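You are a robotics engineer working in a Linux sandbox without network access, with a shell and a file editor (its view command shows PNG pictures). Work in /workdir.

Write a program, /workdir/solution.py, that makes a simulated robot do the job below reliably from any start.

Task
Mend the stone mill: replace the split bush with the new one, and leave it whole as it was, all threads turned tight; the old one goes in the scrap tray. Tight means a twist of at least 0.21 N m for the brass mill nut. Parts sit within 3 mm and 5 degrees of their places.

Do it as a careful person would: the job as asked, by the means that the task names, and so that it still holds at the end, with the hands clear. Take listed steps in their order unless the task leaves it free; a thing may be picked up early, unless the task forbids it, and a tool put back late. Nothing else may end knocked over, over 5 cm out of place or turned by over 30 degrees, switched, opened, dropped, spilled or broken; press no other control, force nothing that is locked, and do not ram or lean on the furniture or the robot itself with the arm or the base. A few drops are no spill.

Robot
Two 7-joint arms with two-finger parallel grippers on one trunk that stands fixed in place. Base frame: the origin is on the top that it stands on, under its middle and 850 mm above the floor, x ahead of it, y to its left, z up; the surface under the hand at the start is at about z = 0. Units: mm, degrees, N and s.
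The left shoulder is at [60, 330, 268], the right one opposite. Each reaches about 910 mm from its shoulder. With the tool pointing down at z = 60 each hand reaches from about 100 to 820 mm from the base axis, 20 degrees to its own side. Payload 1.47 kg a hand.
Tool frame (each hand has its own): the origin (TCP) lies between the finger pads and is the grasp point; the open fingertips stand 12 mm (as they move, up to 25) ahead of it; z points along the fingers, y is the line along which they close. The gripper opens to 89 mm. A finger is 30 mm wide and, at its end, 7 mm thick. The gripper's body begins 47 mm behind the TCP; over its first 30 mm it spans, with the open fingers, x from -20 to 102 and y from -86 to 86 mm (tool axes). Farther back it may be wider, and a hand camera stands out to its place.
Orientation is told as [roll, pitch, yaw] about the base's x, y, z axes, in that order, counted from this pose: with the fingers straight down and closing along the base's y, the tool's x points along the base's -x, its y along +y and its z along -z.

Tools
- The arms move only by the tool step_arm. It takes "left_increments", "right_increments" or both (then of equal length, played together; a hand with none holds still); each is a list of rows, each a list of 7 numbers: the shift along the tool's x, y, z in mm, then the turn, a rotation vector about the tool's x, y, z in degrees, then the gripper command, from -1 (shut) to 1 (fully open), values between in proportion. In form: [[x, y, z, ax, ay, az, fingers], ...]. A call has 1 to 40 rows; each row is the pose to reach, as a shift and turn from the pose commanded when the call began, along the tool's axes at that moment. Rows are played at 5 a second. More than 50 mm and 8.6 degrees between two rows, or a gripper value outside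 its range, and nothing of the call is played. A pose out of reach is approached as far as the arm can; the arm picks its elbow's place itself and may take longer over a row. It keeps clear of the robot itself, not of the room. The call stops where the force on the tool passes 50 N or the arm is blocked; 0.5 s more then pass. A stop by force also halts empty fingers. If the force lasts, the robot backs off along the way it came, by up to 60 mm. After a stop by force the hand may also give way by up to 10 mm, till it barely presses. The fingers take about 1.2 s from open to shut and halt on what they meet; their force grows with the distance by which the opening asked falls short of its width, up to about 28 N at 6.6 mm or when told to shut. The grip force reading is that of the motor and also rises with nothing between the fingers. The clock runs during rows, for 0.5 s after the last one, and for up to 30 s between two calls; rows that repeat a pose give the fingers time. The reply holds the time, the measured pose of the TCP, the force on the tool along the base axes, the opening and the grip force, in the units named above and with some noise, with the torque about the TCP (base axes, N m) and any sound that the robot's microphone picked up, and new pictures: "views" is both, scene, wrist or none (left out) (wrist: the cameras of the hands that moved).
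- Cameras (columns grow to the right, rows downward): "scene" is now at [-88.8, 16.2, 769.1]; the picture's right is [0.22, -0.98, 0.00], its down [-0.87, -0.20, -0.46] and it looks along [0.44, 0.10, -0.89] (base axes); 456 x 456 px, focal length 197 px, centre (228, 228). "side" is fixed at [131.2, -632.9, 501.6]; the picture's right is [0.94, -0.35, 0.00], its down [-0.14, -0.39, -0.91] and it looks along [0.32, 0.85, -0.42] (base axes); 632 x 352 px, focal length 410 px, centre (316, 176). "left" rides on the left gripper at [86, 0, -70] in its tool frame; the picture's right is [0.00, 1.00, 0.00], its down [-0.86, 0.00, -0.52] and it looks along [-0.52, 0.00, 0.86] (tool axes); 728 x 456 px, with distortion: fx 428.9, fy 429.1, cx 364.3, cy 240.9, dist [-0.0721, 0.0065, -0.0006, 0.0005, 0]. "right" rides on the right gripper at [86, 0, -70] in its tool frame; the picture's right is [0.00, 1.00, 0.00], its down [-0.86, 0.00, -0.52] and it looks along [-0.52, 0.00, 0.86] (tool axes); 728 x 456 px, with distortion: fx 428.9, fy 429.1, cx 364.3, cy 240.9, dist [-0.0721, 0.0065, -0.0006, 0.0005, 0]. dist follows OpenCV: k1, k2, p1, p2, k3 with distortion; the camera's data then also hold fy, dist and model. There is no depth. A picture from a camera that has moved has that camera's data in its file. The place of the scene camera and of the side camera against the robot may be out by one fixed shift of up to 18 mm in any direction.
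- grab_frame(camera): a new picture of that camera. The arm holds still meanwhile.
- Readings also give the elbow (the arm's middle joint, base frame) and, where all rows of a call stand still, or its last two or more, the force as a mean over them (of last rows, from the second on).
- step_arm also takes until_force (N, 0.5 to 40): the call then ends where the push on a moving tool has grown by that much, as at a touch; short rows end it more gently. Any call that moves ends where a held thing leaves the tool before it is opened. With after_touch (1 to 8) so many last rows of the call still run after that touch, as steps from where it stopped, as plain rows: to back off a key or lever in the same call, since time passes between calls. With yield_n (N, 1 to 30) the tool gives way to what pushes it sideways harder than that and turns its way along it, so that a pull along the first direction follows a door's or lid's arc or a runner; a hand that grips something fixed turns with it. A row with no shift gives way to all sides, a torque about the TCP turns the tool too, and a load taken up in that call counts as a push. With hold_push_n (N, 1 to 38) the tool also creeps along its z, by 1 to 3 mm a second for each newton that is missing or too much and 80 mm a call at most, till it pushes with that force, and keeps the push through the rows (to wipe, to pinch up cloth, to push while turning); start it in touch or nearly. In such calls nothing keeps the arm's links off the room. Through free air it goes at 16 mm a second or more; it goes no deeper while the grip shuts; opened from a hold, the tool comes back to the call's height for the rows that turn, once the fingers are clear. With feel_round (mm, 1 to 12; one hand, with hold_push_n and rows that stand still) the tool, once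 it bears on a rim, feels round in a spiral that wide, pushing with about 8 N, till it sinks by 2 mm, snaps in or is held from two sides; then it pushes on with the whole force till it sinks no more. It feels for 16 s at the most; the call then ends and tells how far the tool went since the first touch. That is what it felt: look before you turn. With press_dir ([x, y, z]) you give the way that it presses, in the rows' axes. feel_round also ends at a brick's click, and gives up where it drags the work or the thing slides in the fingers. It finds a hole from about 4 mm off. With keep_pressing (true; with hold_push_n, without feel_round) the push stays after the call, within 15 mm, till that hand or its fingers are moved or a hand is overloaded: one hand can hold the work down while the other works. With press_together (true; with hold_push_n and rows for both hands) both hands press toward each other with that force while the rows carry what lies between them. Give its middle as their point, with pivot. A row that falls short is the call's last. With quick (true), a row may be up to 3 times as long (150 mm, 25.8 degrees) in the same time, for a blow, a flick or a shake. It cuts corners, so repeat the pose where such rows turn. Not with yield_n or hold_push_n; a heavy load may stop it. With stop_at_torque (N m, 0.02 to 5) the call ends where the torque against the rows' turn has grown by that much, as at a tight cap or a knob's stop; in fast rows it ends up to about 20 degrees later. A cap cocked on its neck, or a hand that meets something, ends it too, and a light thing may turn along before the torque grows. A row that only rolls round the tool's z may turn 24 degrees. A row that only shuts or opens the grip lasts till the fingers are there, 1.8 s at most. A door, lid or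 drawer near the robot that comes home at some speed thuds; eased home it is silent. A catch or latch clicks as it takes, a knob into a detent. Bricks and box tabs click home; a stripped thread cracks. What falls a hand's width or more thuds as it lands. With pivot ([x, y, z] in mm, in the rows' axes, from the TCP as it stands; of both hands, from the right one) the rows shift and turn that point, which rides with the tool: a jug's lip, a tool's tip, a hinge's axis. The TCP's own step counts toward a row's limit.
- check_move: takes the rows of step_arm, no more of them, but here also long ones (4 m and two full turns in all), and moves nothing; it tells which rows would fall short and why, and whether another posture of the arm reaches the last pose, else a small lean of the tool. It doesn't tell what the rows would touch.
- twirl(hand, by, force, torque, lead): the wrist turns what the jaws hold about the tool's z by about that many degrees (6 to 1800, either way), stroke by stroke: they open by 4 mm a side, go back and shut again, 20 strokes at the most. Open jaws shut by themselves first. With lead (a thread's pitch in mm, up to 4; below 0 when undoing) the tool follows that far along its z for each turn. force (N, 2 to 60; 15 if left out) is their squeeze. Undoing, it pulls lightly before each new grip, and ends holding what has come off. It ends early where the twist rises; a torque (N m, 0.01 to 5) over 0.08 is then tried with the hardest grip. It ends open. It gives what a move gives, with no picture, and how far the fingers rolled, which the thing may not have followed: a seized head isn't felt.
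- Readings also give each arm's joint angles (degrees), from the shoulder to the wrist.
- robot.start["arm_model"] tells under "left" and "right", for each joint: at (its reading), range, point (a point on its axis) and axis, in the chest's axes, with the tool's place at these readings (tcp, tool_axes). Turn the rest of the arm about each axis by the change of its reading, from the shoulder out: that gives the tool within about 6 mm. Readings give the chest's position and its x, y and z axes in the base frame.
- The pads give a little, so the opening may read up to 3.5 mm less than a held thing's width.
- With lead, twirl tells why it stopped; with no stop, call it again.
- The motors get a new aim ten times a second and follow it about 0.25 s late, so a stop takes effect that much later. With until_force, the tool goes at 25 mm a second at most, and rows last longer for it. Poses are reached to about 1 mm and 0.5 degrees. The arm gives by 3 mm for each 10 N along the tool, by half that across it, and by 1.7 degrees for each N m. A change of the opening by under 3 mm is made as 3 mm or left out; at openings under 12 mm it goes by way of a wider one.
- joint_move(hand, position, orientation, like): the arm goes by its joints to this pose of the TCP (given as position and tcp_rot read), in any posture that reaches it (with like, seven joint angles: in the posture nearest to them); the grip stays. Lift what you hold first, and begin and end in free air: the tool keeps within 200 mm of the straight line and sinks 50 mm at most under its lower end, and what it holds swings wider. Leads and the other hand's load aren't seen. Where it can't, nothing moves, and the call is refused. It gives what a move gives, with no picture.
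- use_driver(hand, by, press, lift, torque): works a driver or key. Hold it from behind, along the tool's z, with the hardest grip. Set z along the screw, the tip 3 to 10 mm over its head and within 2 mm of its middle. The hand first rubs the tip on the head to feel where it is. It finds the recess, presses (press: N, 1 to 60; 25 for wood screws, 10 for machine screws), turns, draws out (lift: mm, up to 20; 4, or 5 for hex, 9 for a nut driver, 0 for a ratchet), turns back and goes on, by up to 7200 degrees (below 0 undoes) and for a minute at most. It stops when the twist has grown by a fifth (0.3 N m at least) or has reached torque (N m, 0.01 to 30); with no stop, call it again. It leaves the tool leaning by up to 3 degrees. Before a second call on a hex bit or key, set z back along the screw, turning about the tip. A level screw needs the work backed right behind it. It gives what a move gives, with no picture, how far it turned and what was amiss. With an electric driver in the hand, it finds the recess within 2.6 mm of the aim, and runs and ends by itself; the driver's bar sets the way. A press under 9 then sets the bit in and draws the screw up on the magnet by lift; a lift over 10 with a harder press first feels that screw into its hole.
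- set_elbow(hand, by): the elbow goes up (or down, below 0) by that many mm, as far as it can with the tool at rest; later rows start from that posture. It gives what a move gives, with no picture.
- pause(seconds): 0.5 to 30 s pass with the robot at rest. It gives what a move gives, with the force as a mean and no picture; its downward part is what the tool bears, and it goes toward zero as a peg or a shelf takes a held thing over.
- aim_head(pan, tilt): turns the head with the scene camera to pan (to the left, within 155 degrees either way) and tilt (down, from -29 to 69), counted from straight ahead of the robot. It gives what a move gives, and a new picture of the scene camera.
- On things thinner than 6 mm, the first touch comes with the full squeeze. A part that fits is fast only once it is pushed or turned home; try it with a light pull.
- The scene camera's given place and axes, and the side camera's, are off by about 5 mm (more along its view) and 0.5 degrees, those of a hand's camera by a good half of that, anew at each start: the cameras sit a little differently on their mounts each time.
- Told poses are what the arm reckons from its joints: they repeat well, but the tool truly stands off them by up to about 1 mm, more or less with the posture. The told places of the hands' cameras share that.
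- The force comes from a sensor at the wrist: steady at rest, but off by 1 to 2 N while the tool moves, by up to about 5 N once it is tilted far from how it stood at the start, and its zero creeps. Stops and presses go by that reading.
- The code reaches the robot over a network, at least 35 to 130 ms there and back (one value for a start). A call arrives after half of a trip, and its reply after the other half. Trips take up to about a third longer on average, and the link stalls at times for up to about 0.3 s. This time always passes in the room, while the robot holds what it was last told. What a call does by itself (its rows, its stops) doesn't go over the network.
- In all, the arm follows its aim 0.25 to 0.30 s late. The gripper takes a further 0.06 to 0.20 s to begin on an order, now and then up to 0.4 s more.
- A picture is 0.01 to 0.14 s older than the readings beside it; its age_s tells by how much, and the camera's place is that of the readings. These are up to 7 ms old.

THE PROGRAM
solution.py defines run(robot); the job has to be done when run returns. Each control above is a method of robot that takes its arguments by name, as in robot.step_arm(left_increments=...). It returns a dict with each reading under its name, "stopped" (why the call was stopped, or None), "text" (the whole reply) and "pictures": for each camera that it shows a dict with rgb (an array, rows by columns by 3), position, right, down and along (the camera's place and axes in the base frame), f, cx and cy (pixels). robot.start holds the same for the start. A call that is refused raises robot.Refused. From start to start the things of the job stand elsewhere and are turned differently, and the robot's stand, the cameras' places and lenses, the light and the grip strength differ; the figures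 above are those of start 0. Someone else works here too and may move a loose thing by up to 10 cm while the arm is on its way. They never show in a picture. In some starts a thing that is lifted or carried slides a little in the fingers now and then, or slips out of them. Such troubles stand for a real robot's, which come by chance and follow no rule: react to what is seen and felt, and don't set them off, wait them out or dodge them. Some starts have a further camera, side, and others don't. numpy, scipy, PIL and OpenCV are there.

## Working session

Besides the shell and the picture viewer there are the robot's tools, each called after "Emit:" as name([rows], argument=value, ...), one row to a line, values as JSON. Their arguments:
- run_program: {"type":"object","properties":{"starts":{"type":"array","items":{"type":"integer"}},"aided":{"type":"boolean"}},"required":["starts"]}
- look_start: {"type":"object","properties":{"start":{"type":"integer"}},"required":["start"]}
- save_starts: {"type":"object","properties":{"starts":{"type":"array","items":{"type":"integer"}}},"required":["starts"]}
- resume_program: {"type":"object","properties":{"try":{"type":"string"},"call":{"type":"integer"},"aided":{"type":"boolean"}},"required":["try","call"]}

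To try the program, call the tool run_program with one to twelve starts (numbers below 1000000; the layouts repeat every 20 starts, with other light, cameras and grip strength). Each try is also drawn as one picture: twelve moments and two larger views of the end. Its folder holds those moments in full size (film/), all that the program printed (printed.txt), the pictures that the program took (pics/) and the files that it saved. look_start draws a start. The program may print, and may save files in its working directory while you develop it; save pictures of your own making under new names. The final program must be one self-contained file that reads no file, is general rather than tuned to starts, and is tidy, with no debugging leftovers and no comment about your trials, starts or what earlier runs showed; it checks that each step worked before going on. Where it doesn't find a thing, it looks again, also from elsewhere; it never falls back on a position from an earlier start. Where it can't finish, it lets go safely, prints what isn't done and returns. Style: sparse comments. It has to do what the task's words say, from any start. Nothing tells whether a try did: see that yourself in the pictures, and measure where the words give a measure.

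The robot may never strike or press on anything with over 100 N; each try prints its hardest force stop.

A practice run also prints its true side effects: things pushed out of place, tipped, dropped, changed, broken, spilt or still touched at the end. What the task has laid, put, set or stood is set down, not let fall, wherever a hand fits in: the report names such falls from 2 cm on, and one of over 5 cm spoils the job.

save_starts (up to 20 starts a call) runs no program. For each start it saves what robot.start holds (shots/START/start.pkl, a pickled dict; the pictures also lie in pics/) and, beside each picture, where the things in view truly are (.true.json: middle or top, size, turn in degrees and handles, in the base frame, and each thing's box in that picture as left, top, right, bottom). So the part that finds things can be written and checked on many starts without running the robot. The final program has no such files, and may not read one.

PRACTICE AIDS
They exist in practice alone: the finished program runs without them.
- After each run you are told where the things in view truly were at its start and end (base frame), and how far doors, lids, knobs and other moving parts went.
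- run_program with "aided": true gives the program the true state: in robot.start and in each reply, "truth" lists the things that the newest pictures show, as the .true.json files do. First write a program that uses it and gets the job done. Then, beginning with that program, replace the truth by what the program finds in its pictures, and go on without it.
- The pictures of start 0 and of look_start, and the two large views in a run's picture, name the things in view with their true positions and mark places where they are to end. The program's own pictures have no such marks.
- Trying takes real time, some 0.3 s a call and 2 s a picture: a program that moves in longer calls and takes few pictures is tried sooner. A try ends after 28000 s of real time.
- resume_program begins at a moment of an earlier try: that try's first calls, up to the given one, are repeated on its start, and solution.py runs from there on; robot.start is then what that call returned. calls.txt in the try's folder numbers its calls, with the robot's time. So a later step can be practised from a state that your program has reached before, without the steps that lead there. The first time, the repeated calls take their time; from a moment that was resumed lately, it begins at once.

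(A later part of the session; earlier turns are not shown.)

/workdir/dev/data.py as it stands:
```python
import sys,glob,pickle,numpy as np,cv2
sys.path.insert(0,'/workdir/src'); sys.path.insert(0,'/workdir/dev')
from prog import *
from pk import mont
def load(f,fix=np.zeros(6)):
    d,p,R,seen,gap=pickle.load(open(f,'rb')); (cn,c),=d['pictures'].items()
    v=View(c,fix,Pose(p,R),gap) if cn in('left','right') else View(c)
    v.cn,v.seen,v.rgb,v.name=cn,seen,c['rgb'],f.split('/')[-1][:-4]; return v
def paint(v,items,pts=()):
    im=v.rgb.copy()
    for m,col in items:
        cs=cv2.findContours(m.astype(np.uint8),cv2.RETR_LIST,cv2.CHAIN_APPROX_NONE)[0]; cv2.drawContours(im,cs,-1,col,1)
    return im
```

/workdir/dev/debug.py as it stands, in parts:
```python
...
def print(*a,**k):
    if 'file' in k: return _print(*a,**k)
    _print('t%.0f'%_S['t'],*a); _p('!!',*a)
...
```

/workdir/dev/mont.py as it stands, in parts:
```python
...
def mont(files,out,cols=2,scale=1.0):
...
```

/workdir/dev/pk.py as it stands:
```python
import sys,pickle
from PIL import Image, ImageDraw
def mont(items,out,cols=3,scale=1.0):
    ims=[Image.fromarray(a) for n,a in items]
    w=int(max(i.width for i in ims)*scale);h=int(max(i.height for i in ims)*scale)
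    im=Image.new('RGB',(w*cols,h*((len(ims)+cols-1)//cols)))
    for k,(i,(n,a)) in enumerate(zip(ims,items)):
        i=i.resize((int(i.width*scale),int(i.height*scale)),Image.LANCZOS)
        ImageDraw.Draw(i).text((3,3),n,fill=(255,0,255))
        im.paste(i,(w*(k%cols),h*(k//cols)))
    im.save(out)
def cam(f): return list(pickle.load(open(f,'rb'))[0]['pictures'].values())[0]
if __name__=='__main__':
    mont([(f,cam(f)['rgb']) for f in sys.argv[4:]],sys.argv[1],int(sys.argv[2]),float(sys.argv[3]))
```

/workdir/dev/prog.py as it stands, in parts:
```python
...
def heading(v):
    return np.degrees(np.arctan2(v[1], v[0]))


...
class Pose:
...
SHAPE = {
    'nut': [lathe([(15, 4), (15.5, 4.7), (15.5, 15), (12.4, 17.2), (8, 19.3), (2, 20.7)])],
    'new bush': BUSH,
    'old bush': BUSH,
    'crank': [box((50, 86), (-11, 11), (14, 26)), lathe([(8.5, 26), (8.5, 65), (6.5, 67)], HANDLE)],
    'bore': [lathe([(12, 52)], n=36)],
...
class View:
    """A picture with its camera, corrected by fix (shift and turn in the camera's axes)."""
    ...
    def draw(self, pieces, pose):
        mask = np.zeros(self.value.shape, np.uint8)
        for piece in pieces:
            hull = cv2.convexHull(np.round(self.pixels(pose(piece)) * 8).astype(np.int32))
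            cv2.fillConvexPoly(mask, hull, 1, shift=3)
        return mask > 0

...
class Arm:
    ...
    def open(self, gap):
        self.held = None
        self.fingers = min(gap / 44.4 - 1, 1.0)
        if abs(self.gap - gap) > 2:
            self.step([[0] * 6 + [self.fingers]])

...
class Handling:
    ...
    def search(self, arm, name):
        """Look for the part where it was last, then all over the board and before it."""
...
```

```bash
cd /workdir; sed -n '/STEP fit_nut/,$p' runs/006_start19/log.txt | cut -c1-230 | sed 's/ -\?0\.[0-9] -\?0\.[0-9] / /' | awk 'NR<34 || NR>66' 
```

```text
== STEP fit_nut right 255
   #256 check every row is in reach
   #257 t420 r start_nut/pick/approach/open  [240.0 43.8 175.4] [-0.1 0.3 -91.5] F [-0.1 0.1 0.0] Tz 0.0 gap 43.5 q7 -32 
   #258 t423 r pick/approach/travel/follow  [280.5 185.3 90.2] [0.1 0.4 -120.5] F [-0.4 0.3 0.0] Tz 0.0 gap 43.5 q7 25 
   #259 PIC v036 right fit_nut/start_nut/pick/approach/look
  > spot_in nut [279.5 186.0 8.0] h-60 t0.3
  > see nut [279.5 186.0 8.0] h-60 t0.3
   #260 t424 r pick/grip/settle/follow  [279.1 185.2 91.1] [-0.3 0.2 -120.5] F [-0.2 0.0 0.0] Tz 0.0 gap 43.5 q7 24 
   #261 t425 r pick/grip/settle/follow  [280.0 186.1 91.0] [-0.3 0.2 -120.5] F [0.0 0.1 0.2] Tz 0.0 gap 43.5 q7 24 
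   #262 t426 r pick/grip/settle/follow  [278.9 185.2 90.9] [0.1 0.5 -120.0] F [0.0 0.2 -0.2] Tz 0.0 gap 43.5 q7 24 
   #263 t429 r start_nut/pick/grip/follow until=5 [279.4 185.8 36.5] [-0.3 0.1 -120.4] F [-0.2 0.1 0.0] Tz 0.0 gap 43.5 q7 27 
   #264 t430 r pick/grip/settle/follow  [279.5 185.8 35.4] [0.1 0.4 -119.9] F [-0.2 0.4 -0.2] Tz 0.01 gap 43.5 q7 27 
   #265 t431 r pick/grip/settle/follow  [279.3 185.7 36.6] [-0.3 0.1 -120.4] F [-0.1 0.2 -0.1] Tz 0.0 gap 43.5 q7 27 
   #266 t432 r pick/grip/settle/follow  [279.4 185.8 35.5] [-0.3 0.1 -120.4] F [-0.2 0.4 -0.1] Tz 0.0 gap 43.5 q7 27 
   #267 t434 r start_nut/pick/grip/shut  [279.8 186.4 35.5] [0.0 0.3 -120.4] F [-0.6 0.2 -0.2] Tz 0.0 gap 28.7 q7 27 
        TRUE nut [281 188 18] yaw -136.0 tilt 0 foot 8.0
   #268 PIC v037 right fit_nut/start_nut/pick/note_hold/look
  > seen_hold nut seen [-0.4 -0.0 28.1] h120 t180.0 believed [-0.6 -0.0 27.5] h120 t180.0
   #269 t435 r start_nut/pick/lift/follow  [279.6 186.4 39.2] [0.0 0.3 -120.4] F [-0.1 0.2 -0.8] Tz 0.0 gap 28.7 q7 27 
        TRUE nut [280 188 21] yaw -136.0 tilt 0 foot 12.0
   #270 t437 r start_nut/pick/lift/follow until=12 [279.8 186.3 49.5] [0.1 0.3 -120.4] F [-0.3 0.1 -1.0] Tz -0.01 gap 28.7 q7 26 
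        TRUE nut [281 188 32] yaw -136.0 tilt 0 foot 22.0
   #271 check every row is in reach
   #272 t442 r start_nut/over_spindle/travel/follow  [239.4 43.6 178.6] [-0.4 -0.1 -135.2] F [-0.1 0.0 -0.9] Tz -0.01 gap 28.7 q7 12 
        TRUE nut [241 45 161] yaw -151.0 tilt 1 foot 151.0
   #273 PIC v038 right fit_nut/start_nut/over_spindle/look
  > seen_hold nut seen [-0.5 0.0 28.4] h120 t180.0 believed [-0.6 -0.0 27.5] h120 t180.0
  > check_hold slide 0.32289092173709844
  > rim_centre [239.14 44.08]
   #274 t443 r start_nut/over_spindle/settle/follow  [240.3 44.7 180.2] [0.3 -0.1 -135.3] F [0.0 -0.1 -0.8] Tz 0.0 gap 28.7 q7 13 
        TRUE nut [242 46 163] yaw -151.0 tilt 0 foot 153.0
   #275 t444 r start_nut/over_spindle/settle/follow  [239.2 44.7 178.8] [-0.1 0.3 -135.2] F [0.0 0.3 -0.9] Tz 0.0 gap 28.7 q7 13 
        TRUE nut [241 46 161] yaw -151.0 tilt 0 foot 152.0
   #296 t489 r fit_nut/regrip_nut/settle/follow  [238.5 44.5 147.8] [-0.4 -0.3 15.4] F [-0.4 -0.1 0.0] Tz 0.0 gap 44.1 q7 -132 
   #297 t490 r fit_nut/regrip_nut/settle/follow  [239.8 43.2 147.8] [0.2 0.1 15.8] F [-0.5 0.1 -0.6] Tz 0.0 gap 44.1 q7 -134 
   #298 t492 r fit_nut/regrip_nut/shut  [239.7 43.8 147.8] [0.3 0.0 15.9] F [-1.0 2.3 -0.1] Tz 0.0 gap 28.7 q7 -134 
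   #299 t496 r _attempt/fit_nut/roll stop_=0.08 [240.2 43.5 147.0] [-0.2 -0.2 106.5] F [2.9 1.5 -0.2] Tz 0.02 gap 28.7 q7 134 
        TRUE nut [240 44 130] yaw -89.0 tilt 0 foot 121.0
   #300 t497 r fit_nut/regrip_nut/open  [239.8 44.0 147.5] [0.3 -0.3 106.7] F [0.1 0.1 0.0] Tz 0.0 gap 44.1 q7 133 
        TRUE nut [240 44 130] yaw -90.0 tilt 0 foot 121.0
   #301 t500 r fit_nut/regrip_nut/roll  [239.7 43.9 147.1] [0.0 0.0 15.4] F [-0.3 0.0 0.2] Tz -0.01 gap 44.1 q7 -133 
   #302 t501 r fit_nut/regrip_nut/settle/follow  [238.5 44.2 147.0] [0.0 0.0 15.2] F [-0.1 -0.1 0.1] Tz -0.01 gap 44.1 q7 -133 
   #303 t502 r fit_nut/regrip_nut/settle/follow  [239.7 44.1 148.2] [0.0 0.0 15.1] F [-0.1 0.1 0.0] Tz -0.01 gap 44.1 q7 -133 
   #304 t503 r fit_nut/regrip_nut/settle/follow  [239.5 44.0 146.8] [0.0 0.0 15.6] F [-0.4 0.1 0.4] Tz -0.01 gap 44.1 q7 -133 
   #305 t504 r fit_nut/regrip_nut/shut  [239.0 43.6 146.9] [-0.1 0.0 15.6] F [-0.2 0.0 0.5] Tz 0.0 gap 28.7 q7 -133 
   #306 t509 r _attempt/fit_nut/roll stop_=0.08 [240.5 42.5 145.9] [0.0 -0.1 106.8] F [2.4 -2.2 0.5] Tz 0.02 gap 28.7 q7 134 
        TRUE stone [239 63 93] yaw -91.0 tilt 0 foot 60.0
        TRUE nut [240 44 129] yaw 1.0 tilt 0 foot 120.0
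   #307 t511 r fit_nut/regrip_nut/open  [239.3 44.1 145.9] [0.0 -0.1 107.3] F [-0.4 0.6 -0.1] Tz 0.0 gap 44.1 q7 133 
   #308 t514 r fit_nut/regrip_nut/roll  [239.1 44.1 145.9] [0.0 0.1 15.8] F [-0.4 0.1 0.0] Tz 0.0 gap 44.1 q7 -134 
   #309 t515 r fit_nut/regrip_nut/settle/follow  [239.1 44.1 146.0] [0.0 0.1 15.5] F [-0.5 0.1 0.3] Tz 0.0 gap 44.1 q7 -133 
   #310 t516 r fit_nut/regrip_nut/settle/follow  [239.2 44.0 147.0] [0.0 0.0 16.0] F [-0.3 -0.1 0.0] Tz 0.0 gap 44.1 q7 -134 
   #311 t517 r fit_nut/regrip_nut/settle/follow  [239.2 43.9 145.8] [0.0 0.0 15.5] F [-0.2 0.1 0.1] Tz 0.0 gap 44.1 q7 -133 
   #312 t518 r fit_nut/regrip_nut/shut  [239.2 43.8 145.9] [-0.1 0.0 15.6] F [-0.2 -0.6 0.2] Tz 0.01 gap 28.7 q7 -133 
   #313 t522 r _attempt/fit_nut/roll stop_=0.08 [240.3 43.3 144.9] [-0.1 0.2 107.1] F [1.1 -2.3 1.0] Tz 0.03 gap 28.7 q7 133 
        TRUE nut [240 44 129] yaw 93.0 tilt 0 foot 119.0
   #314 t524 r fit_nut/regrip_nut/open  [238.9 43.2 144.8] [-0.1 -0.1 107.3] F [-0.2 -0.1 0.3] Tz 0.0 gap 44.1 q7 132 
        TRUE nut [240 44 129] yaw 92.0 tilt 0 foot 119.0
   #315 t527 r fit_nut/regrip_nut/roll  [239.1 43.7 145.0] [0.2 0.2 14.9] F [-0.2 0.0 -0.1] Tz 0.0 gap 44.1 q7 -133 
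   #316 t528 r fit_nut/regrip_nut/settle/follow  [238.9 43.7 145.9] [0.0 -0.3 14.9] F [0.4 -0.2 0.1] Tz 0.0 gap 44.1 q7 -133 
   #317 t529 r fit_nut/regrip_nut/settle/follow  [239.0 44.6 145.9] [0.0 -0.3 14.9] F [0.0 0.0 0.2] Tz 0.0 gap 44.1 q7 -133 
   #318 t530 r fit_nut/regrip_nut/settle/follow  [239.5 43.6 144.7] [0.2 0.2 14.9] F [0.0 0.0 -0.1] Tz 0.0 gap 44.1 q7 -133 
   #319 t531 r fit_nut/regrip_nut/shut  [239.8 43.9 144.7] [-0.2 0.2 14.8] F [0.3 -1.2 0.2] Tz 0.0 gap 29.3 q7 -133 
   #320 t541 r _attempt/fit_nut/roll stop_=0.08 [240.2 44.3 144.2] [-0.1 0.0 -125.0] F [2.7 0.9 0.4] Tz 0.03 gap 29.3 q7 6 
        TRUE new [239 45 88] yaw -140.0 tilt 0 foot 60.0
        TRUE nut [240 44 128] yaw -48.0 tilt 0 foot 118.0
   #321 t548 r _attempt/fit_nut/roll stop_=0.08 [239.9 43.5 143.8] [0.0 -0.1 106.5] F [2.9 0.6 0.0] Tz 0.03 gap 29.3 q7 134 
        TRUE bed [239 27 68] yaw -91.0 tilt 0 foot 8.0
        TRUE nut [240 44 128] yaw -177.0 tilt 0 foot 118.0
   #322 t550 r fit_nut/regrip_nut/open  [239.4 44.3 144.4] [0.2 -0.1 106.5] F [-0.1 0.1 0.2] Tz 0.0 gap 44.1 q7 134 
   #323 t553 r fit_nut/regrip_nut/roll  [239.1 43.7 143.9] [-0.2 0.2 15.7] F [0.1 0.1 0.0] Tz 0.0 gap 44.1 q7 -133 
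   #324 t554 r fit_nut/regrip_nut/settle/follow  [239.2 44.1 144.2] [-0.1 0.2 15.5] F [-0.2 -0.2 0.0] Tz 0.0 gap 44.1 q7 -133 
   #325 t555 r fit_nut/regrip_nut/shut  [239.2 43.7 144.2] [0.1 0.1 15.6] F [1.0 -2.5 0.0] Tz 0.01 gap 29.3 q7 -134 
   #326 t563 r _attempt/fit_nut/roll stop_=0.08 [240.0 44.2 143.7] [0.0 0.1 -124.5] F [3.1 0.8 0.2] Tz 0.03 gap 29.3 q7 6 
        TRUE nut [240 44 127] yaw 43.0 tilt 0 foot 117.0
   #327 t570 r _attempt/fit_nut/roll stop_=0.08 [239.8 43.5 143.5] [0.0 0.1 106.6] F [0.8 -2.2 0.0] Tz 0.02 gap 29.3 q7 134 
        TRUE nut [240 44 127] yaw -86.0 tilt 0 foot 117.0
   #328 t571 r fit_nut/regrip_nut/open  [239.8 44.7 144.3] [0.0 0.1 106.6] F [0.1 0.4 0.4] Tz 0.0 gap 44.1 q7 134 
   #329 t574 r fit_nut/regrip_nut/roll  [239.3 44.8 143.2] [0.1 0.2 16.5] F [0.0 0.0 0.4] Tz 0.01 gap 44.1 q7 -134 
   #330 t576 r fit_nut/regrip_nut/settle/follow  [239.6 43.3 144.3] [0.1 0.1 16.3] F [0.0 0.0 0.2] Tz 0.0 gap 44.1 q7 -134 
   #331 t577 r fit_nut/regrip_nut/settle/follow  [238.3 44.5 144.5] [0.1 0.1 16.3] F [-0.2 0.2 0.1] Tz 0.0 gap 44.1 q7 -134 
   #332 t578 r fit_nut/regrip_nut/settle/follow  [239.2 44.5 144.4] [0.0 -0.4 16.4] F [-0.3 0.1 0.2] Tz 0.0 gap 44.1 q7 -134 
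   #333 t579 r fit_nut/regrip_nut/shut  [239.3 44.0 144.5] [0.0 -0.4 16.7] F [-0.6 -2.0 3.1] Tz -0.01 gap 29.3 q7 -134 
   #334 t591 r _attempt/fit_nut/roll stop_=0.08 [239.7 44.3 143.9] [0.2 -0.1 -123.2] F [-0.6 -0.9 2.9] Tz 0.02 gap 29.3 q7 5 
        TRUE nut [240 44 126] yaw 133.0 tilt 0 foot 116.0
   #335 t598 r _attempt/fit_nut/roll stop_=0.08 [239.5 44.0 143.4] [0.0 0.2 106.8] F [-0.4 0.0 0.4] Tz 0.01 gap 28.7 q7 135 
        TRUE nut [240 44 126] yaw 3.0 tilt 0 foot 116.0
   #336 t599 r fit_nut/regrip_nut/open  [239.5 44.0 143.4] [-0.1 0.2 106.9] F [0.1 0.3 0.3] Tz 0.0 gap 44.1 q7 135 
   #337 t602 r fit_nut/regrip_nut/roll  [239.7 44.2 142.4] [-0.2 -0.2 17.0] F [0.1 -0.1 0.2] Tz 0.0 gap 44.1 q7 -134 
   #338 t603 r fit_nut/regrip_nut/settle/follow  [238.8 44.1 144.6] [-0.1 -0.3 16.8] F [0.0 -0.1 0.5] Tz 0.0 gap 44.1 q7 -134 
   #339 t604 r fit_nut/regrip_nut/settle/follow  [239.5 44.2 143.1] [0.0 0.2 16.8] F [-0.3 0.0 0.3] Tz -0.01 gap 44.1 q7 -134 
   #340 t606 r fit_nut/regrip_nut/settle/follow  [239.4 44.1 144.4] [0.0 0.2 16.8] F [-0.2 0.3 0.0] Tz 0.0 gap 44.1 q7 -135 
   #341 t607 r fit_nut/regrip_nut/shut  [238.9 43.9 144.3] [0.0 0.2 17.0] F [1.5 -0.3 0.1] Tz 0.04 gap 28.7 q7 -135 
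   #342 t608 r _attempt/fit_nut/roll stop_=0.08 [239.0 44.2 144.1] [0.0 0.2 11.1] F [0.1 0.0 0.4] Tz -0.16 gap 28.7 q7 -129 stopped in row 3 (right hand): the torque grew by the amount asked; the commanded pose is now the measured
        TRUE nut [240 44 126] yaw -5.0 tilt 0 foot 116.0
   #343 t609 r _attempt/fit_nut/roll  [239.0 44.2 144.1] [0.0 0.2 9.0] F [0.6 0.0 0.2] Tz 0.09 gap 28.7 q7 -127 
        TRUE nut [240 44 126] yaw -7.0 tilt 0 foot 116.0
   #344 t610 r fit_nut/regrip_nut/open  [239.0 44.2 144.0] [0.0 0.2 8.5] F [-0.1 0.2 0.2] Tz 0.0 gap 44.1 q7 -126 
   #345 t611 r fit_nut/regrip_nut/roll  [239.0 44.3 144.0] [0.0 0.2 17.2] F [0.0 -0.1 0.1] Tz 0.0 gap 44.1 q7 -135 
   #346 t612 r fit_nut/regrip_nut/shut  [239.0 44.1 144.0] [0.0 0.2 17.2] F [-0.1 -0.6 0.3] Tz -0.06 gap 29.6 q7 -135 
   #347 t613 r _attempt/fit_nut/roll stop_=0.08 [239.0 44.1 144.0] [0.0 0.2 16.7] F [-0.4 0.0 0.8] Tz -0.1 gap 29.6 q7 -134 stopped in row 2 (right hand): the torque grew by the amount asked; the commanded pose is now the measured
        TRUE nut [240 44 126] yaw -6.0 tilt 0 foot 116.0
   #348 t614 r _attempt/fit_nut/roll  [239.0 44.1 144.0] [0.0 0.2 14.8] F [0.2 -0.1 0.0] Tz 0.25 gap 29.3 q7 -132 
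        TRUE nut [240 44 126] yaw -7.0 tilt 0 foot 116.0
   #349 t615 r _attempt/fit_nut/open  [239.0 44.1 143.9] [0.0 0.2 14.3] F [-0.1 0.4 0.1] Tz -0.01 gap 44.1 q7 -132 
   #350 t617 r _attempt/fit_nut/follow  [238.7 43.7 199.7] [0.0 0.1 14.3] F [-0.1 0.2 0.3] Tz 0.0 gap 44.1 q7 -134 
   #351 t619 r rest/follow  [239.5 44.0 429.5] [-0.1 0.1 14.3] F [-0.2 0.2 0.1] Tz 0.0 gap 44.1 q7 -134 
   #352 t625 r rest/follow  [326.9 -600.4 429.8] [-0.2 -0.1 -150.3] F [-0.2 0.0 0.0] Tz 0.0 gap 44.1 q7 -68 
!! The mill is mended.
!! real 1599 calls 352 pics 38
```

```bash
cd /workdir; cat > dev/lg.py <<'EOF'
import sys,re
f,a,b=sys.argv[1],int(sys.argv[2]),int(sys.argv[3]); drop=sys.argv[4] if len(sys.argv)>4 else 'settle|check every'
n=0; keep=True
for l in open('runs/%s/log.txt'%f):
    m=re.match(r'   #(\d+)',l)
    if m: n=int(m.group(1)); keep=not re.search(drop,l)
    if a<=n<=b and (keep or not m) and not (not m and re.search(drop,l)):
        l=re.sub(r' \S*/(\w+/\w+) ',r' \1 ',l.strip()); l=l.replace('; the commanded pose is now the measured','').replace('.0 ',' ').replace('.0]',']')
        print(l[:int(sys.argv[5]) if len(sys.argv)>5 else 170])
EOF
for s in 0 1 2; do n=$(grep -m1 'torque grew' runs/006_start$s/log.txt | sed 's/ *#\([0-9]*\).*/\1/'); echo S$s; python3 dev/lg.py 006_start$s $((n-1)) $((n+12)) 'settle|rest|TRUE (st|new|old)' 120; done; python3 dev/lg.py 006_start19 0 400 'settle|check every|TRUE (st|new|old|bed)' | grep -B8 -A32 -m1 'left the tool\|slipped'; python3 dev/lg.py 006_start19 0 400 | grep -m1 -B3 -A8 'unscrew/roll.*Tz -0.[12]'
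```

```text
S0
#327 t544 r regrip_nut/shut  [336.6 111.5 144] [-0.2 0.3 -25.4] F [1.3 0.9 0.3] Tz 0.02 gap 30 q7 -112
#328 t547 r fit_nut/roll stop_=0.08 [336.1 111.1 143.8] [-0.2 0.2 -76.9] F [-0.4 -0.8 0.6] Tz -0.08 gap 30 q7 -65 stoppe
TRUE nut [336 112 126] yaw 17 tilt 0 foot 116.0
#329 t548 r fit_nut/roll  [336 111 143.8] [-0.2 0.2 -79.1] F [-1.2 -1.1 0.9] Tz 0.19 gap 30 q7 -63
TRUE nut [336 112 126] yaw 15 tilt 0 foot 116.0
#330 t549 r fit_nut/roll  [336 111.1 143.8] [-0.2 0.3 -82.2] F [0.2 -0.5 0.5] Tz 0.18 gap 29.5 q7 -60
TRUE nut [336 112 126] yaw 14 tilt 0 foot 116.0
#331 t550 r fit_nut/roll  [335.9 111 143.8] [-0.2 0.3 -85.4] F [-0.1 -0.5 0.2] Tz 0.11 gap 29.5 q7 -58
#332 t550 r fit_nut/roll  [335.9 111 143.8] [-0.1 0.3 -88.4] F [0 -0.7 0.3] Tz 0.09 gap 29.3 q7 -55
#333 t551 r fit_nut/roll  [335.8 111.2 143.8] [-0.1 0.3 -91.2] F [0 -0.4 0.3] Tz 0.15 gap 28.8 q7 -52
#334 t552 r fit_nut/roll  [335.8 111.1 143.8] [-0.1 0.3 -94.3] F [-0.6 -0.5 0.6] Tz 0.18 gap 29.3 q7 -50
#335 t553 r fit_nut/roll  [335.7 111.1 143.8] [-0.1 0.3 -97.2] F [-0.2 -0.2 0.2] Tz 0.27 gap 29.3 q7 -47
TRUE nut [336 112 126] yaw 12 tilt 0 foot 116.0
#336 t554 r fit_nut/roll  [335.7 111.1 143.8] [-0.1 0.3 -98.2] F [-0.1 -0.4 0.3] Tz 0.26 gap 29.3 q7 -46
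TRUE nut [336 112 126] yaw 11 tilt 0 foot 116.0
#337 t554 r fit_nut/roll  [335.7 111.2 143.8] [-0.1 0.3 -99.8] F [0.5 -0.4 0.2] Tz 0.33 gap 29.3 q7 -45
TRUE nut [336 112 126] yaw 10 tilt 0 foot 116.0
#338 t556 r fit_nut/open  [335.7 111.2 143.7] [-0.1 0.3 -100.3] F [-0.3 -0.5 0.3] Tz 0.02 gap 43.9 q7 -44
#339 t557 r fit_nut/follow  [336.4 111.2 198.6] [-0.1 0.4 -100.3] F [-0.3 -0.3 0.1] Tz 0.01 gap 43.9 q7 -41
S1
#331 t552 r regrip_nut/shut  [251.7 85.8 144] [0.1 0.2 -15.4] F [-0.1 1.1 0.1] Tz -0.01 gap 29.9 q7 -106
#332 t555 r fit_nut/roll stop_=0.08 [251.8 86 143.9] [0.1 0.2 -47.3] F [-0.7 -0.4 0.6] Tz -0.1 gap 29.9 q7 -75 stopped i
TRUE nut [252 86 126] yaw -138 tilt 0 foot 116.0
#333 t556 r fit_nut/roll  [251.8 86 143.9] [0.1 0.2 -49.7] F [0.1 0.4 0.1] Tz 0.1 gap 29.9 q7 -73
TRUE nut [252 86 126] yaw -141 tilt 0 foot 116.0
#334 t557 r fit_nut/roll  [251.8 86 143.8] [0.1 0.2 -52.4] F [-0.4 -0.3 0.7] Tz 0.15 gap 29.9 q7 -70
TRUE nut [252 86 126] yaw -143 tilt 0 foot 116.0
#335 t558 r fit_nut/roll  [251.8 86 143.8] [0.1 0.2 -55.6] F [0.1 0.3 0] Tz 0.21 gap 29.9 q7 -67
TRUE nut [252 86 126] yaw -145 tilt 0 foot 116.0
#336 t559 r fit_nut/roll  [251.8 86 143.6] [0.2 0.2 -57.6] F [0.1 0.5 0] Tz 0.19 gap 29.9 q7 -66
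TRUE bed [251 69 68] yaw -94 tilt 0 foot 8.0
#337 t560 r fit_nut/roll  [251.8 86 143.4] [0.2 0.2 -60.1] F [0 0.4 0] Tz 0.15 gap 29.7 q7 -63
#338 t560 r fit_nut/roll  [251.7 86.1 143.1] [0.1 0.2 -63] F [0.7 1.5 0] Tz 0.17 gap 29.7 q7 -61
#339 t562 r fit_nut/roll  [251.8 86 142.8] [0.1 0.2 -66.5] F [1.3 3.4 -0.6] Tz 0.01 gap 29.3 q7 -57
#340 t564 r regrip_nut/open  [251.7 85.9 143.6] [0.1 0.2 -66.5] F [-0.5 0 0.1] Tz -0.01 gap 44.4 q7 -57
#341 t566 r regrip_nut/roll  [252.6 86.3 144] [0.2 0.1 11.4] F [-0.5 -0.1 0] Tz -0.02 gap 44.4 q7 -132
S2
TRUE bed [265 15 68] yaw -90 tilt 0 foot 8.0
TRUE nut [265 32 126] yaw -90 tilt 0 foot 116.0
TRUE tray [265 -211 21] yaw -90 tilt 0 foot 8.0
== STEP find_things right 0
#5 PIC v001 scene _attempt/find_things
== STEP set_up_camera left 5
#6 t13 l take_over/follow  [254.6 178 426.8] [-0.2 -0.2 142.2] F [0.1 -0.1 -0.1] Tz 0 gap 88.8 q7 -40
#7 t14 l set_up_camera/open  [254.7 178.2 426.7] [-0.1 -0.2 142.2] F [0 -0.1 -0.3] Tz 0 gap 70 q7 -40
#8 t17 l travel/follow  [255.9 28.8 289.8] [-0.1 0.1 122.9] F [-0.1 -0.2 0.2] Tz 0 gap 70 q7 -42
#9 PIC v002 left _attempt/set_up_camera/look
> spot_in nut [264.3 30.8 116] h90 t0.0
#10 t21 l travel/follow  [297.7 -19.6 215.8] [-0.1 -0.1 -145.6] F [0.1 -0.1 0] Tz 0.01 gap 70 q7 47
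#11 PIC v003 left _attempt/set_up_camera/look
> spot_in nut [267.1 31.3 116] h90 t0.0
#12 t23 l travel/follow  [267.6 32.1 174.4] [-0.1 -0.2 -145.6] F [0 0 0] Tz 0 gap 70 q7 43
```

```bash
cd /workdir; cat >> dev/data.py <<'EOF'
def lv(f):
    d=pickle.load(open(f,'rb')); c=dict(d['pic']); c['rgb']=cv2.imdecode(c['rgb'],1)[...,::-1].copy()
    v=View(c,d['fix'],Pose(*d['tool']),d['gap']) if d['tool'] else View(c)
    v.rgb,v.seen,v.who,v.held,v.gap=c['rgb'],d['seen'],d['who'],d['held'],d['gap']; v.hold=d['hold'] and Pose(*d['hold'])
    v.at=d['at'] and {k:Pose(*p) for k,p in d['at'].items()}; v.name=f.split('/')[-2].replace('start','')+'/'+f.split('/')[-1][:-4]; v.cn=d['cam']
    return v
def meta(f): return pickle.load(open(f,'rb'))
def ps(P): return 'None' if P is None else '%s h%.0f t%.1f'%(P.p.round(1),heading(P.R[:,0]),P.tilt)
EOF
cat > dev/h1.py <<'EOF'
from data import *
items=[]
for run in sys.argv[1:]:
  for f in sorted(glob.glob('runs/%s/v*.pkl'%run)):
    if meta(f)['held']:
        v=lv(f); P=v.tool*v.hold; k=v.held
        g=(255*(v.rgb/255.)**.6).astype(np.uint8); v.rgb=g
        it=[(v.draw(SHAPE[x],P),(0,255,0)) for x in (('crank','bore') if k=='stone' else (k,))]
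        im=paint(v,it); items.append((v.name+' '+v.who.split('/')[-2],im[:,244:484]))
mont(items,'v1.png',len(items)//len(sys.argv[1:]),0.62)
EOF
python3 dev/h1.py 006_start0 006_start19 006_start1 006_start2
```

```text
(no output)
```

View /workdir/v1.png

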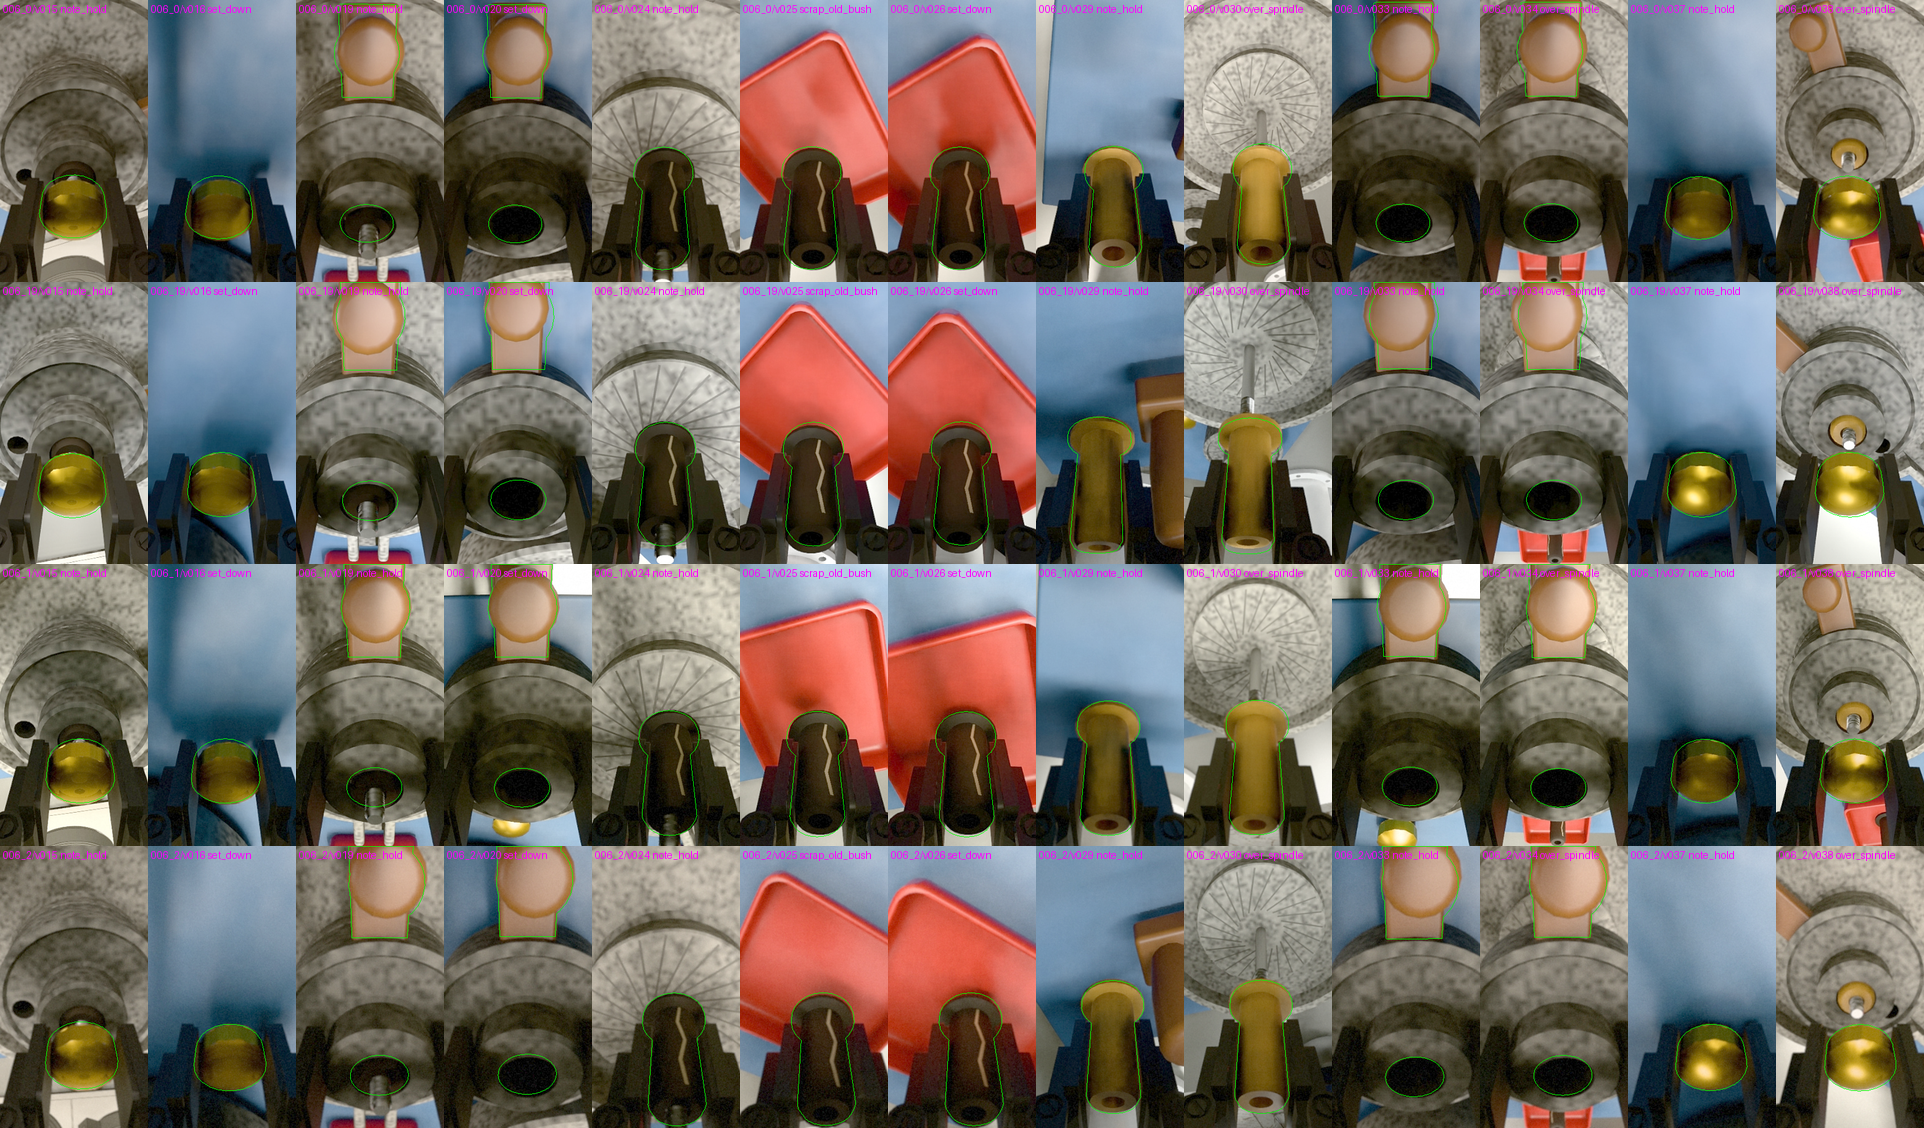

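```bash
cd /workdir; python3 dev/lg.py 006_start1 341 349 'settle|rest|TRUE (st|new|old)' 125; echo;  python3 dev/lg.py 006_start2 329 338 'settle|rest|TRUE (st|new|old)' 125; echo; python3 dev/lg.py 006_start19 48 66 'settle|rest|TRUE (st|new|old)' 125; grep -c 'slipped' runs/006*/log.txt
```

```text
#341 t566 r regrip_nut/roll  [252.6 86.3 144] [0.2 0.1 11.4] F [-0.5 -0.1 0] Tz -0.02 gap 44.4 q7 -132
#345 t570 r regrip_nut/shut  [252.4 85.7 145.3] [0.2 0.1 11.8] F [-0.8 1.5 0.4] Tz -0.01 gap 29.7 q7 -132
#346 t571 r fit_nut/roll stop_=0.08 [252.6 85.7 145.2] [0.2 0.2 11.2] F [0 1.2 0] Tz -0.22 gap 29.7 q7 -132 stopped in row 2 
TRUE nut [252 86 126] yaw -147 tilt 0 foot 116.0
#347 t572 r fit_nut/roll  [252.6 85.7 145.2] [0.2 0.1 9.4] F [0.6 0.1 0.5] Tz 0.38 gap 29.7 q7 -130
TRUE nut [252 86 126] yaw -148 tilt 0 foot 116.0
#348 t573 r fit_nut/open  [252.6 85.7 145.2] [0.2 0.1 8.9] F [-0.5 0 0] Tz -0.01 gap 44 q7 -130
#349 t574 r fit_nut/follow  [251.8 85.4 200.3] [0.2 0.1 8.9] F [-0.4 0.1 0] Tz -0.02 gap 44 q7 -123

#329 t548 r regrip_nut/shut  [266.6 33.8 144] [-0.2 -0.2 13.2] F [0.4 -2.7 1.4] Tz -0.01 gap 29.5 q7 -134
#330 t558 r fit_nut/roll stop_=0.08 [265.6 33.2 143.6] [0 -0.5 -126.9] F [-2.1 -4.2 2.1] Tz 0.02 gap 29.5 q7 6
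TRUE bed [265 17 68] yaw -90 tilt 0 foot 8.0
TRUE nut [265 34 126] yaw 168 tilt 0 foot 116.0
#331 t565 r fit_nut/roll stop_=0.08 [265.8 34.5 143.1] [0.2 0.1 104] F [-2.8 1 -0.1] Tz 0.09 gap 29.5 q7 134
TRUE bed [266 17 68] yaw -90 tilt 0 foot 8.0
TRUE nut [266 34 126] yaw 39 tilt 0 foot 116.0
#332 t566 r fit_nut/roll  [265.9 34.5 143.1] [0.2 0.1 101.2] F [-2.7 1.1 -0.1] Tz 0.15 gap 29.5 q7 137
TRUE nut [266 34 126] yaw 36 tilt 0 foot 116.0
#333 t567 r fit_nut/roll  [265.9 34.5 143.1] [0.2 0 98.1] F [-2.4 1.4 -0.1] Tz 0.22 gap 29.5 q7 140
TRUE nut [266 34 126] yaw 33 tilt 0 foot 116.0
#334 t568 r fit_nut/roll  [266 34.5 143.1] [0.2 0 96.5] F [-2.4 1.1 0] Tz 0.28 gap 29.5 q7 142
TRUE nut [266 34 126] yaw 31 tilt 0 foot 116.0
#335 t568 r fit_nut/roll  [265.9 34.3 143.1] [-0.1 0 95.5] F [-2.5 0.5 0.3] Tz 0.25 gap 29.5 q7 143
#336 t569 r fit_nut/roll  [266 34.3 143.1] [0 0.1 94.6] F [-2.8 -1.6 1.1] Tz 0.31 gap 29.5 q7 144
#337 t570 r fit_nut/open  [267.2 34.4 143.1] [0 0.1 94.1] F [0.1 -0.3 0] Tz 0 gap 43.9 q7 144
#338 t572 r fit_nut/follow  [266.3 33.7 198.1] [0 0.1 94.1] F [0.1 -0.1 0.1] Tz 0 gap 43.9 q7 142

#48 t95 r unscrew/roll  [240.2 44.3 145.1] [0.3 -0.1 -21.1] F [0.1 -0.3 0] Tz 0.03 gap 29.3 q7 -102
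TRUE nut [241 44 127] yaw 171 tilt 0 foot 117.0
#49 t96 r unscrew/nut_holds  [240.1 44.3 145.1] [0.4 -0.1 -21.2] F [1.4 2.2 -5.4] Tz 0.02 gap 29.3 q7 -102
TRUE nut [241 44 127] yaw 170 tilt 0 foot 117.0
#50 t97 r unscrew/nut_holds  [240.1 44.3 145.1] [0.4 -0.1 -21.3] F [-0.4 -0.9 0.2] Tz -0.01 gap 29.3 q7 -102
#51 t98 r regrip_nut/open  [240.2 44.5 145.1] [0 -0.3 -21.3] F [-0.1 0.4 -0.3] Tz 0.01 gap 43.5 q7 -101
#52 t101 r regrip_nut/roll  [239.8 44.2 144.4] [-0.3 0 102.8] F [-0.2 0.5 0.2] Tz 0 gap 43.5 q7 102
#56 t106 r regrip_nut/shut  [240.6 44.1 145.4] [0.3 0.3 102.9] F [1.5 1.2 0] Tz -0.01 gap 29.6 q7 102
#57 t109 r unscrew/roll  [240.1 44.3 146.3] [-0.1 0.2 -20.2] F [0.8 -0.4 0] Tz 0.02 gap 29.6 q7 -103
TRUE nut [241 44 127] yaw 47 tilt 0 foot 118.0
#58 t110 r unscrew/nut_holds  [240.1 44.3 146.3] [-0.1 0.2 -20.3] F [2.7 3 -5.6] Tz 0.02 gap 29.6 q7 -103
#59 t111 r unscrew/nut_holds  [240.1 44.3 146.3] [-0.1 0.2 -20.3] F [0.6 0.6 -0.1] Tz 0.03 gap 29.6 q7 -103
#60 t112 r regrip_nut/open  [240.1 44.3 146.3] [-0.1 0.2 -20.3] F [0.1 0.4 -0.5] Tz 0 gap 44.1 q7 -103
#61 t115 r regrip_nut/roll  [240.7 44.4 145.7] [0.4 0 101.3] F [-0.4 0.3 -0.2] Tz 0 gap 44.1 q7 103
#65 t119 r regrip_nut/shut  [240.3 44.6 145.8] [0.3 0 101.4] F [1.3 0.5 -0.1] Tz 0 gap 29.6 q7 103
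#66 t122 r unscrew/roll  [240.6 44.2 147] [0.1 0 -20.8] F [2.4 1.1 -0.1] Tz -0.01 gap 29.6 q7 -102
TRUE nut [241 44 128] yaw -76 tilt 0 foot 118.0
runs/006_start0/log.txt:0
runs/006_start1/log.txt:0
runs/006_start19/log.txt:0
runs/006_start2/log.txt:0
```

```bash
cd /workdir; for s in 0 2; do python3 dev/lg.py 006_start$s 185 225 'check e|TRUE (st|nut|old|tray)' 135 | sed -n '/see new bush/,/feel_for/p' | cut -c1-120; done; grep -h -A1 feel_for runs/006_start{0,2}/log.txt | cut -c150-330 | head -4
```

```text
> see new bush [256.1 384.1 8] h-5 t0.0
#190 t302 l settle/follow  [256.6 383.2 111.3] [0.1 -0.2 -170] F [-0.4 -0.1 0.1] Tz 0.01 gap 42 q7 -31
#191 t303 l settle/follow  [256.3 384.1 111.2] [0.2 0.3 -170] F [-0.3 -0.1 0] Tz 0.01 gap 42 q7 -31
#192 t306 l grip/follow until=5 [255.7 384.5 55.7] [0.1 -0.2 -170] F [-0.1 -0.2 0.1] Tz 0.01 gap 42 q7 -21
#193 t307 l settle/follow  [256.5 384.7 56.9] [0.1 -0.2 -170] F [-0.2 -0.1 -0.1] Tz 0.01 gap 42 q7 -21
#194 t308 l settle/follow  [255.4 383.4 55.7] [-0.3 0.4 -170] F [-0.3 -0.1 -0.1] Tz 0.01 gap 42 q7 -20
#195 t309 l settle/follow  [256.7 383.5 55.8] [0.1 -0.2 -170] F [-0.4 -0.2 0.1] Tz 0 gap 42 q7 -20
#196 t311 l grip/shut  [256.6 383.5 55.8] [0.1 -0.2 -170] F [0.1 -0.1 0.3] Tz 0.01 gap 21.6 q7 -20
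#197 PIC v029 left fit_new_bush/slide_on/pick/note_hold/look
> seen_hold new bush seen None believed [-0.3 0 47.8] h15 t179.8
#198 t312 l lift/follow  [256.6 384.5 59] [0.1 -0.2 -170] F [-0.1 0.1 0.1] Tz 0 gap 21.6 q7 -21
TRUE new [255 384 39] yaw -90 tilt 0 foot 11.0
#199 t314 l lift/follow until=12 [256.2 382.9 69.9] [0.1 -0.2 -170] F [-0.2 0 -0.2] Tz 0 gap 21.6 q7 -20
TRUE new [255 383 50] yaw -90 tilt 0 foot 22.0
#201 t320 l travel/follow  [337.4 111.4 188.2] [-0.1 -0.2 130.3] F [-0.3 0 -0.2] Tz 0.01 gap 21.6 q7 -28
TRUE new [337 112 169] yaw -150 tilt 0 foot 140.0
TRUE new [337 113 169] yaw -150 tilt 0 foot 140.0
#202 PIC v030 left fit_new_bush/slide_on/over_spindle/look
> seen_hold new bush seen [-0.7 0 51.8] h15 t166.7 believed [-0.3 0 47.8] h15 t179.8
> check_hold slide 0.0
> rim_centre [335.81 112.97]
#203 t321 l settle/follow  [335.7 113 189.3] [-0.1 -0.2 130.3] F [0 -0.1 -0.1] Tz 0.01 gap 21.6 q7 -29
TRUE new [335 114 170] yaw -150 tilt 0 foot 142.0
#204 t322 l settle/follow  [335.9 112.7 188.1] [-0.1 -0.2 130.3] F [-0.1 0 -0.3] Tz 0.01 gap 21.6 q7 -29
TRUE new [336 114 169] yaw -150 tilt 0 foot 140.0
#205 t323 l settle/follow  [336.2 112.7 189.3] [-0.1 -0.2 130.3] F [0 0 -0.1] Tz 0.01 gap 21.6 q7 -29
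TRUE new [336 114 170] yaw -150 tilt 0 foot 142.0
#206 t324 l settle/follow  [336.2 112.8 179.8] [0.3 0.1 130.3] F [0.1 0 -0.3] Tz 0.01 gap 21.6 q7 -29
TRUE new [336 114 160] yaw -150 tilt 0 foot 132.0
#207 t325 l settle/follow  [336.2 112.7 179.8] [0 -0.3 130.3] F [0 -0.1 -0.2] Tz 0.02 gap 21.6 q7 -28
#208 t327 l slide_on/follow until=4 [336.3 112.4 161.6] [0 -0.3 130.3] F [-0.6 -0.1 0.5] Tz 0.01 gap 21.6 q7 -28 stopped
TRUE new [336 114 142] yaw -150 tilt 0 foot 114.0
#209 t334 l slide_on/feel_for_hole hold_=8 feel_=4 [336.1 110.2 106.9] [0 -0.3 130.2] F [-0.5 -0.1 1] Tz 0 gap 20.4 q7 -
> see new bush [336.1 112.8 60] h-65 t0.0
== STEP fit_stone right 213
#214 t341 l rest/follow  [337.1 110.5 430.3] [-0.1 -0.2 130.2] F [-0.4 -0.1 0.3] Tz 0.01 gap 41.5 q7 -25
#215 t344 l rest/follow  [329.5 600.1 429.3] [0.3 0 149.8] F [0 -0.2 0.2] Tz 0.01 gap 41.5 q7 -70
#216 t347 r take_over/follow  [334.9 -37.2 428] [0 -0.3 -133.4] F [0 0 0.2] Tz 0.01 gap 41.5 q7 -23
#218 t348 r approach/open  [335 -37.4 427.9] [0 -0.3 -133.4] F [0 0 0.3] Tz 0.01 gap 69.6 q7 -23
#219 t352 r travel/follow  [296 273.2 122.9] [0.2 -0.1 -90.1] F [0.2 -0.2 0.2] Tz 0 gap 69.6 q7 -43
#220 PIC v032 right fit_stone/slide_on/pick/approach/look
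> spot_in stone [296.8 272.3 8] h90 t0.1
> see stone [296.8 272.3 8] h90 t0.1
#221 t354 r settle/follow  [297.2 273.1 123.1] [0.2 -0.1 -89.6] F [0.1 -0.1 0] Tz 0 gap 69.6 q7 -44
#222 t354 r settle/follow  [296.2 272 123.3] [0.2 -0.1 -90.1] F [0.1 -0.2 0.2] Tz 0.01 gap 69.6 q7 -43
#223 t356 r settle/follow  [296.4 272.9 123.1] [0.2 -0.1 -90.1] F [0 -0.3 0] Tz 0.01 gap 69.6 q7 -43
#224 t359 r grip/follow until=5 [297.2 272.3 67.6] [-0.3 -0.1 -90.1] F [0 -0.2 0.2] Tz 0 gap 69.6 q7 -45
#225 t360 r settle/follow  [296.6 272.3 68.6] [0.2 -0.1 -89.6] F [0 -0.2 0] Tz -0.01 gap 69.6 q7 -45
> see new bush [184.6 302.8 8] h-91 t0.0
#196 t310 l settle/follow  [195.9 299.7 110.5] [0.1 -10 163.8] F [-0.1 -0.8 -0.6] Tz -0.01 gap 42 q7 -27
#197 t311 l settle/follow  [195.9 299.6 109.4] [-0.4 -10.1 163.9] F [0 -0.8 -0.5] Tz -0.02 gap 42 q7 -27
#198 t312 l settle/follow  [194.8 299.8 110.3] [0.1 -10 163.9] F [0 -0.8 -0.4] Tz -0.02 gap 42 q7 -27
#199 t316 l grip/follow until=5 [186.5 301.8 55.7] [0.1 -10 163.9] F [-0.1 -1.1 -0.4] Tz -0.02 gap 42 q7 39
#200 t317 l settle/follow  [186.5 301.9 55.7] [0.1 -10.1 163.4] F [-0.3 -1.1 -0.4] Tz -0.03 gap 42 q7 39
#201 t318 l settle/follow  [186.1 302.8 56.5] [0.1 -10 163.9] F [-0.1 -0.9 -0.4] Tz -0.03 gap 42 q7 40
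#202 t319 l settle/follow  [186.1 302.8 55.4] [0.1 -10 163.9] F [-0.2 -0.7 -0.4] Tz -0.02 gap 42 q7 40
#203 t321 l grip/shut  [186.4 301.8 55.5] [-0.3 -10.1 164.1] F [0.1 -0.9 0.1] Tz -0.01 gap 20.4 q7 40
TRUE new [186 302 36] yaw -83 tilt 0 foot 8.0
#204 PIC v029 left fit_new_bush/slide_on/pick/note_hold/look
> seen_hold new bush seen None believed [6.4 0 47.1] h76 t169.9
#205 t322 l lift/follow  [186 301.9 57.9] [-0.3 -10.1 164.1] F [-0.1 -0.9 -0.5] Tz -0.01 gap 20.4 q7 40
TRUE new [186 302 39] yaw -83 tilt 0 foot 10.0
#206 t324 l lift/follow until=12 [186.7 301.7 70.2] [-0.3 -10.1 164.1] F [0.1 -0.8 -0.7] Tz -0.02 gap 20.4 q7 41
TRUE new [187 302 51] yaw -83 tilt 0 foot 23.0
#208 t330 l travel/follow  [265.8 33 188.8] [0 -10.1 164] F [-0.1 -0.6 -0.5] Tz -0.01 gap 20.4 q7 65
TRUE new [266 33 169] yaw -83 tilt 0 foot 141.0
#209 PIC v030 left fit_new_bush/slide_on/over_spindle/look
> seen_hold new bush seen [5.7 0 45.8] h75 t171.1 believed [6.4 0 47.1] h76 t169.9
> check_hold slide 0.0
> rim_centre [264.53 32.69]
#210 t332 l settle/follow  [266.8 32 188.5] [-0.1 -10.1 163.9] F [-0.1 -0.7 -0.7] Tz -0.02 gap 20.4 q7 65
TRUE new [267 32 169] yaw -83 tilt 0 foot 141.0
#211 t333 l settle/follow  [265.8 32 188.4] [-0.1 -10.1 163.9] F [0 -0.8 -0.5] Tz -0.01 gap 20.4 q7 65
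TRUE new [265 32 169] yaw -83 tilt 0 foot 141.0
#212 t334 l settle/follow  [266.7 32.4 188.3] [0.4 -9.9 163.9] F [0 -0.9 -0.5] Tz -0.02 gap 20.4 q7 65
TRUE new [266 32 169] yaw -83 tilt 0 foot 141.0
#213 t335 l settle/follow  [266.9 32.4 180.1] [0 -10.1 163.9] F [0.1 -0.9 -0.5] Tz -0.01 gap 20.4 q7 65
TRUE new [267 33 161] yaw -83 tilt 0 foot 132.0
#214 t336 l settle/follow  [265.8 32.6 178.9] [-0.1 -10.1 163.9] F [-0.2 -0.9 -0.5] Tz -0.02 gap 20.4 q7 65
TRUE new [265 33 159] yaw -83 tilt 0 foot 131.0
#215 t337 l settle/follow  [266.9 31.5 179.9] [0 -10.1 164.4] F [0 -0.8 -0.5] Tz -0.02 gap 20.4 q7 65
TRUE new [266 32 160] yaw -82 tilt 0 foot 132.0
#216 t339 l slide_on/follow until=4 [266.5 31.8 161.5] [-0.1 -10.1 164.4] F [-0.3 -0.4 0.4] Tz -0.03 gap 20.4 q7 65 stop
TRUE new [266 32 142] yaw -82 tilt 0 foot 114.0
#217 t348 l slide_on/feel_for_hole hold_=8 feel_=4 [265 31.9 107.6] [0.4 -9.6 164.1] F [-0.1 0.3 0.9] Tz -0.02 gap 20.4 
> see new bush [264.5 31.7 60] h-91 t0.0
== STEP fit_stone right 221
#222 t354 l rest/follow  [274 28.4 430.1] [0.3 -9.6 164.2] F [0 -0.8 -0.3] Tz -0.03 gap 41.5 q7 61
#223 t358 l rest/follow  [329.9 599.4 430.6] [-0.1 -0.1 150] F [0 -0.4 -0.4] Tz 0 gap 41.5 q7 -6
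#224 t361 r take_over/follow  [265.5 -115.8 427.4] [0 -0.1 -134.2] F [0.1 0 0.2] Tz 0 gap 41.5 q7 -13
left tool went since the first touch: [-0.4, -1.8, -54.7] | stopped in row 5 (left hand): it sank and bears again, or is held from two sides; the commanded pose is no


eft tool went since the first touch: [-1.6, 0.1, -53.9] | stopped in row 5 (left hand): it sank and bears again, or is held from two sides; the commanded pose is now
```

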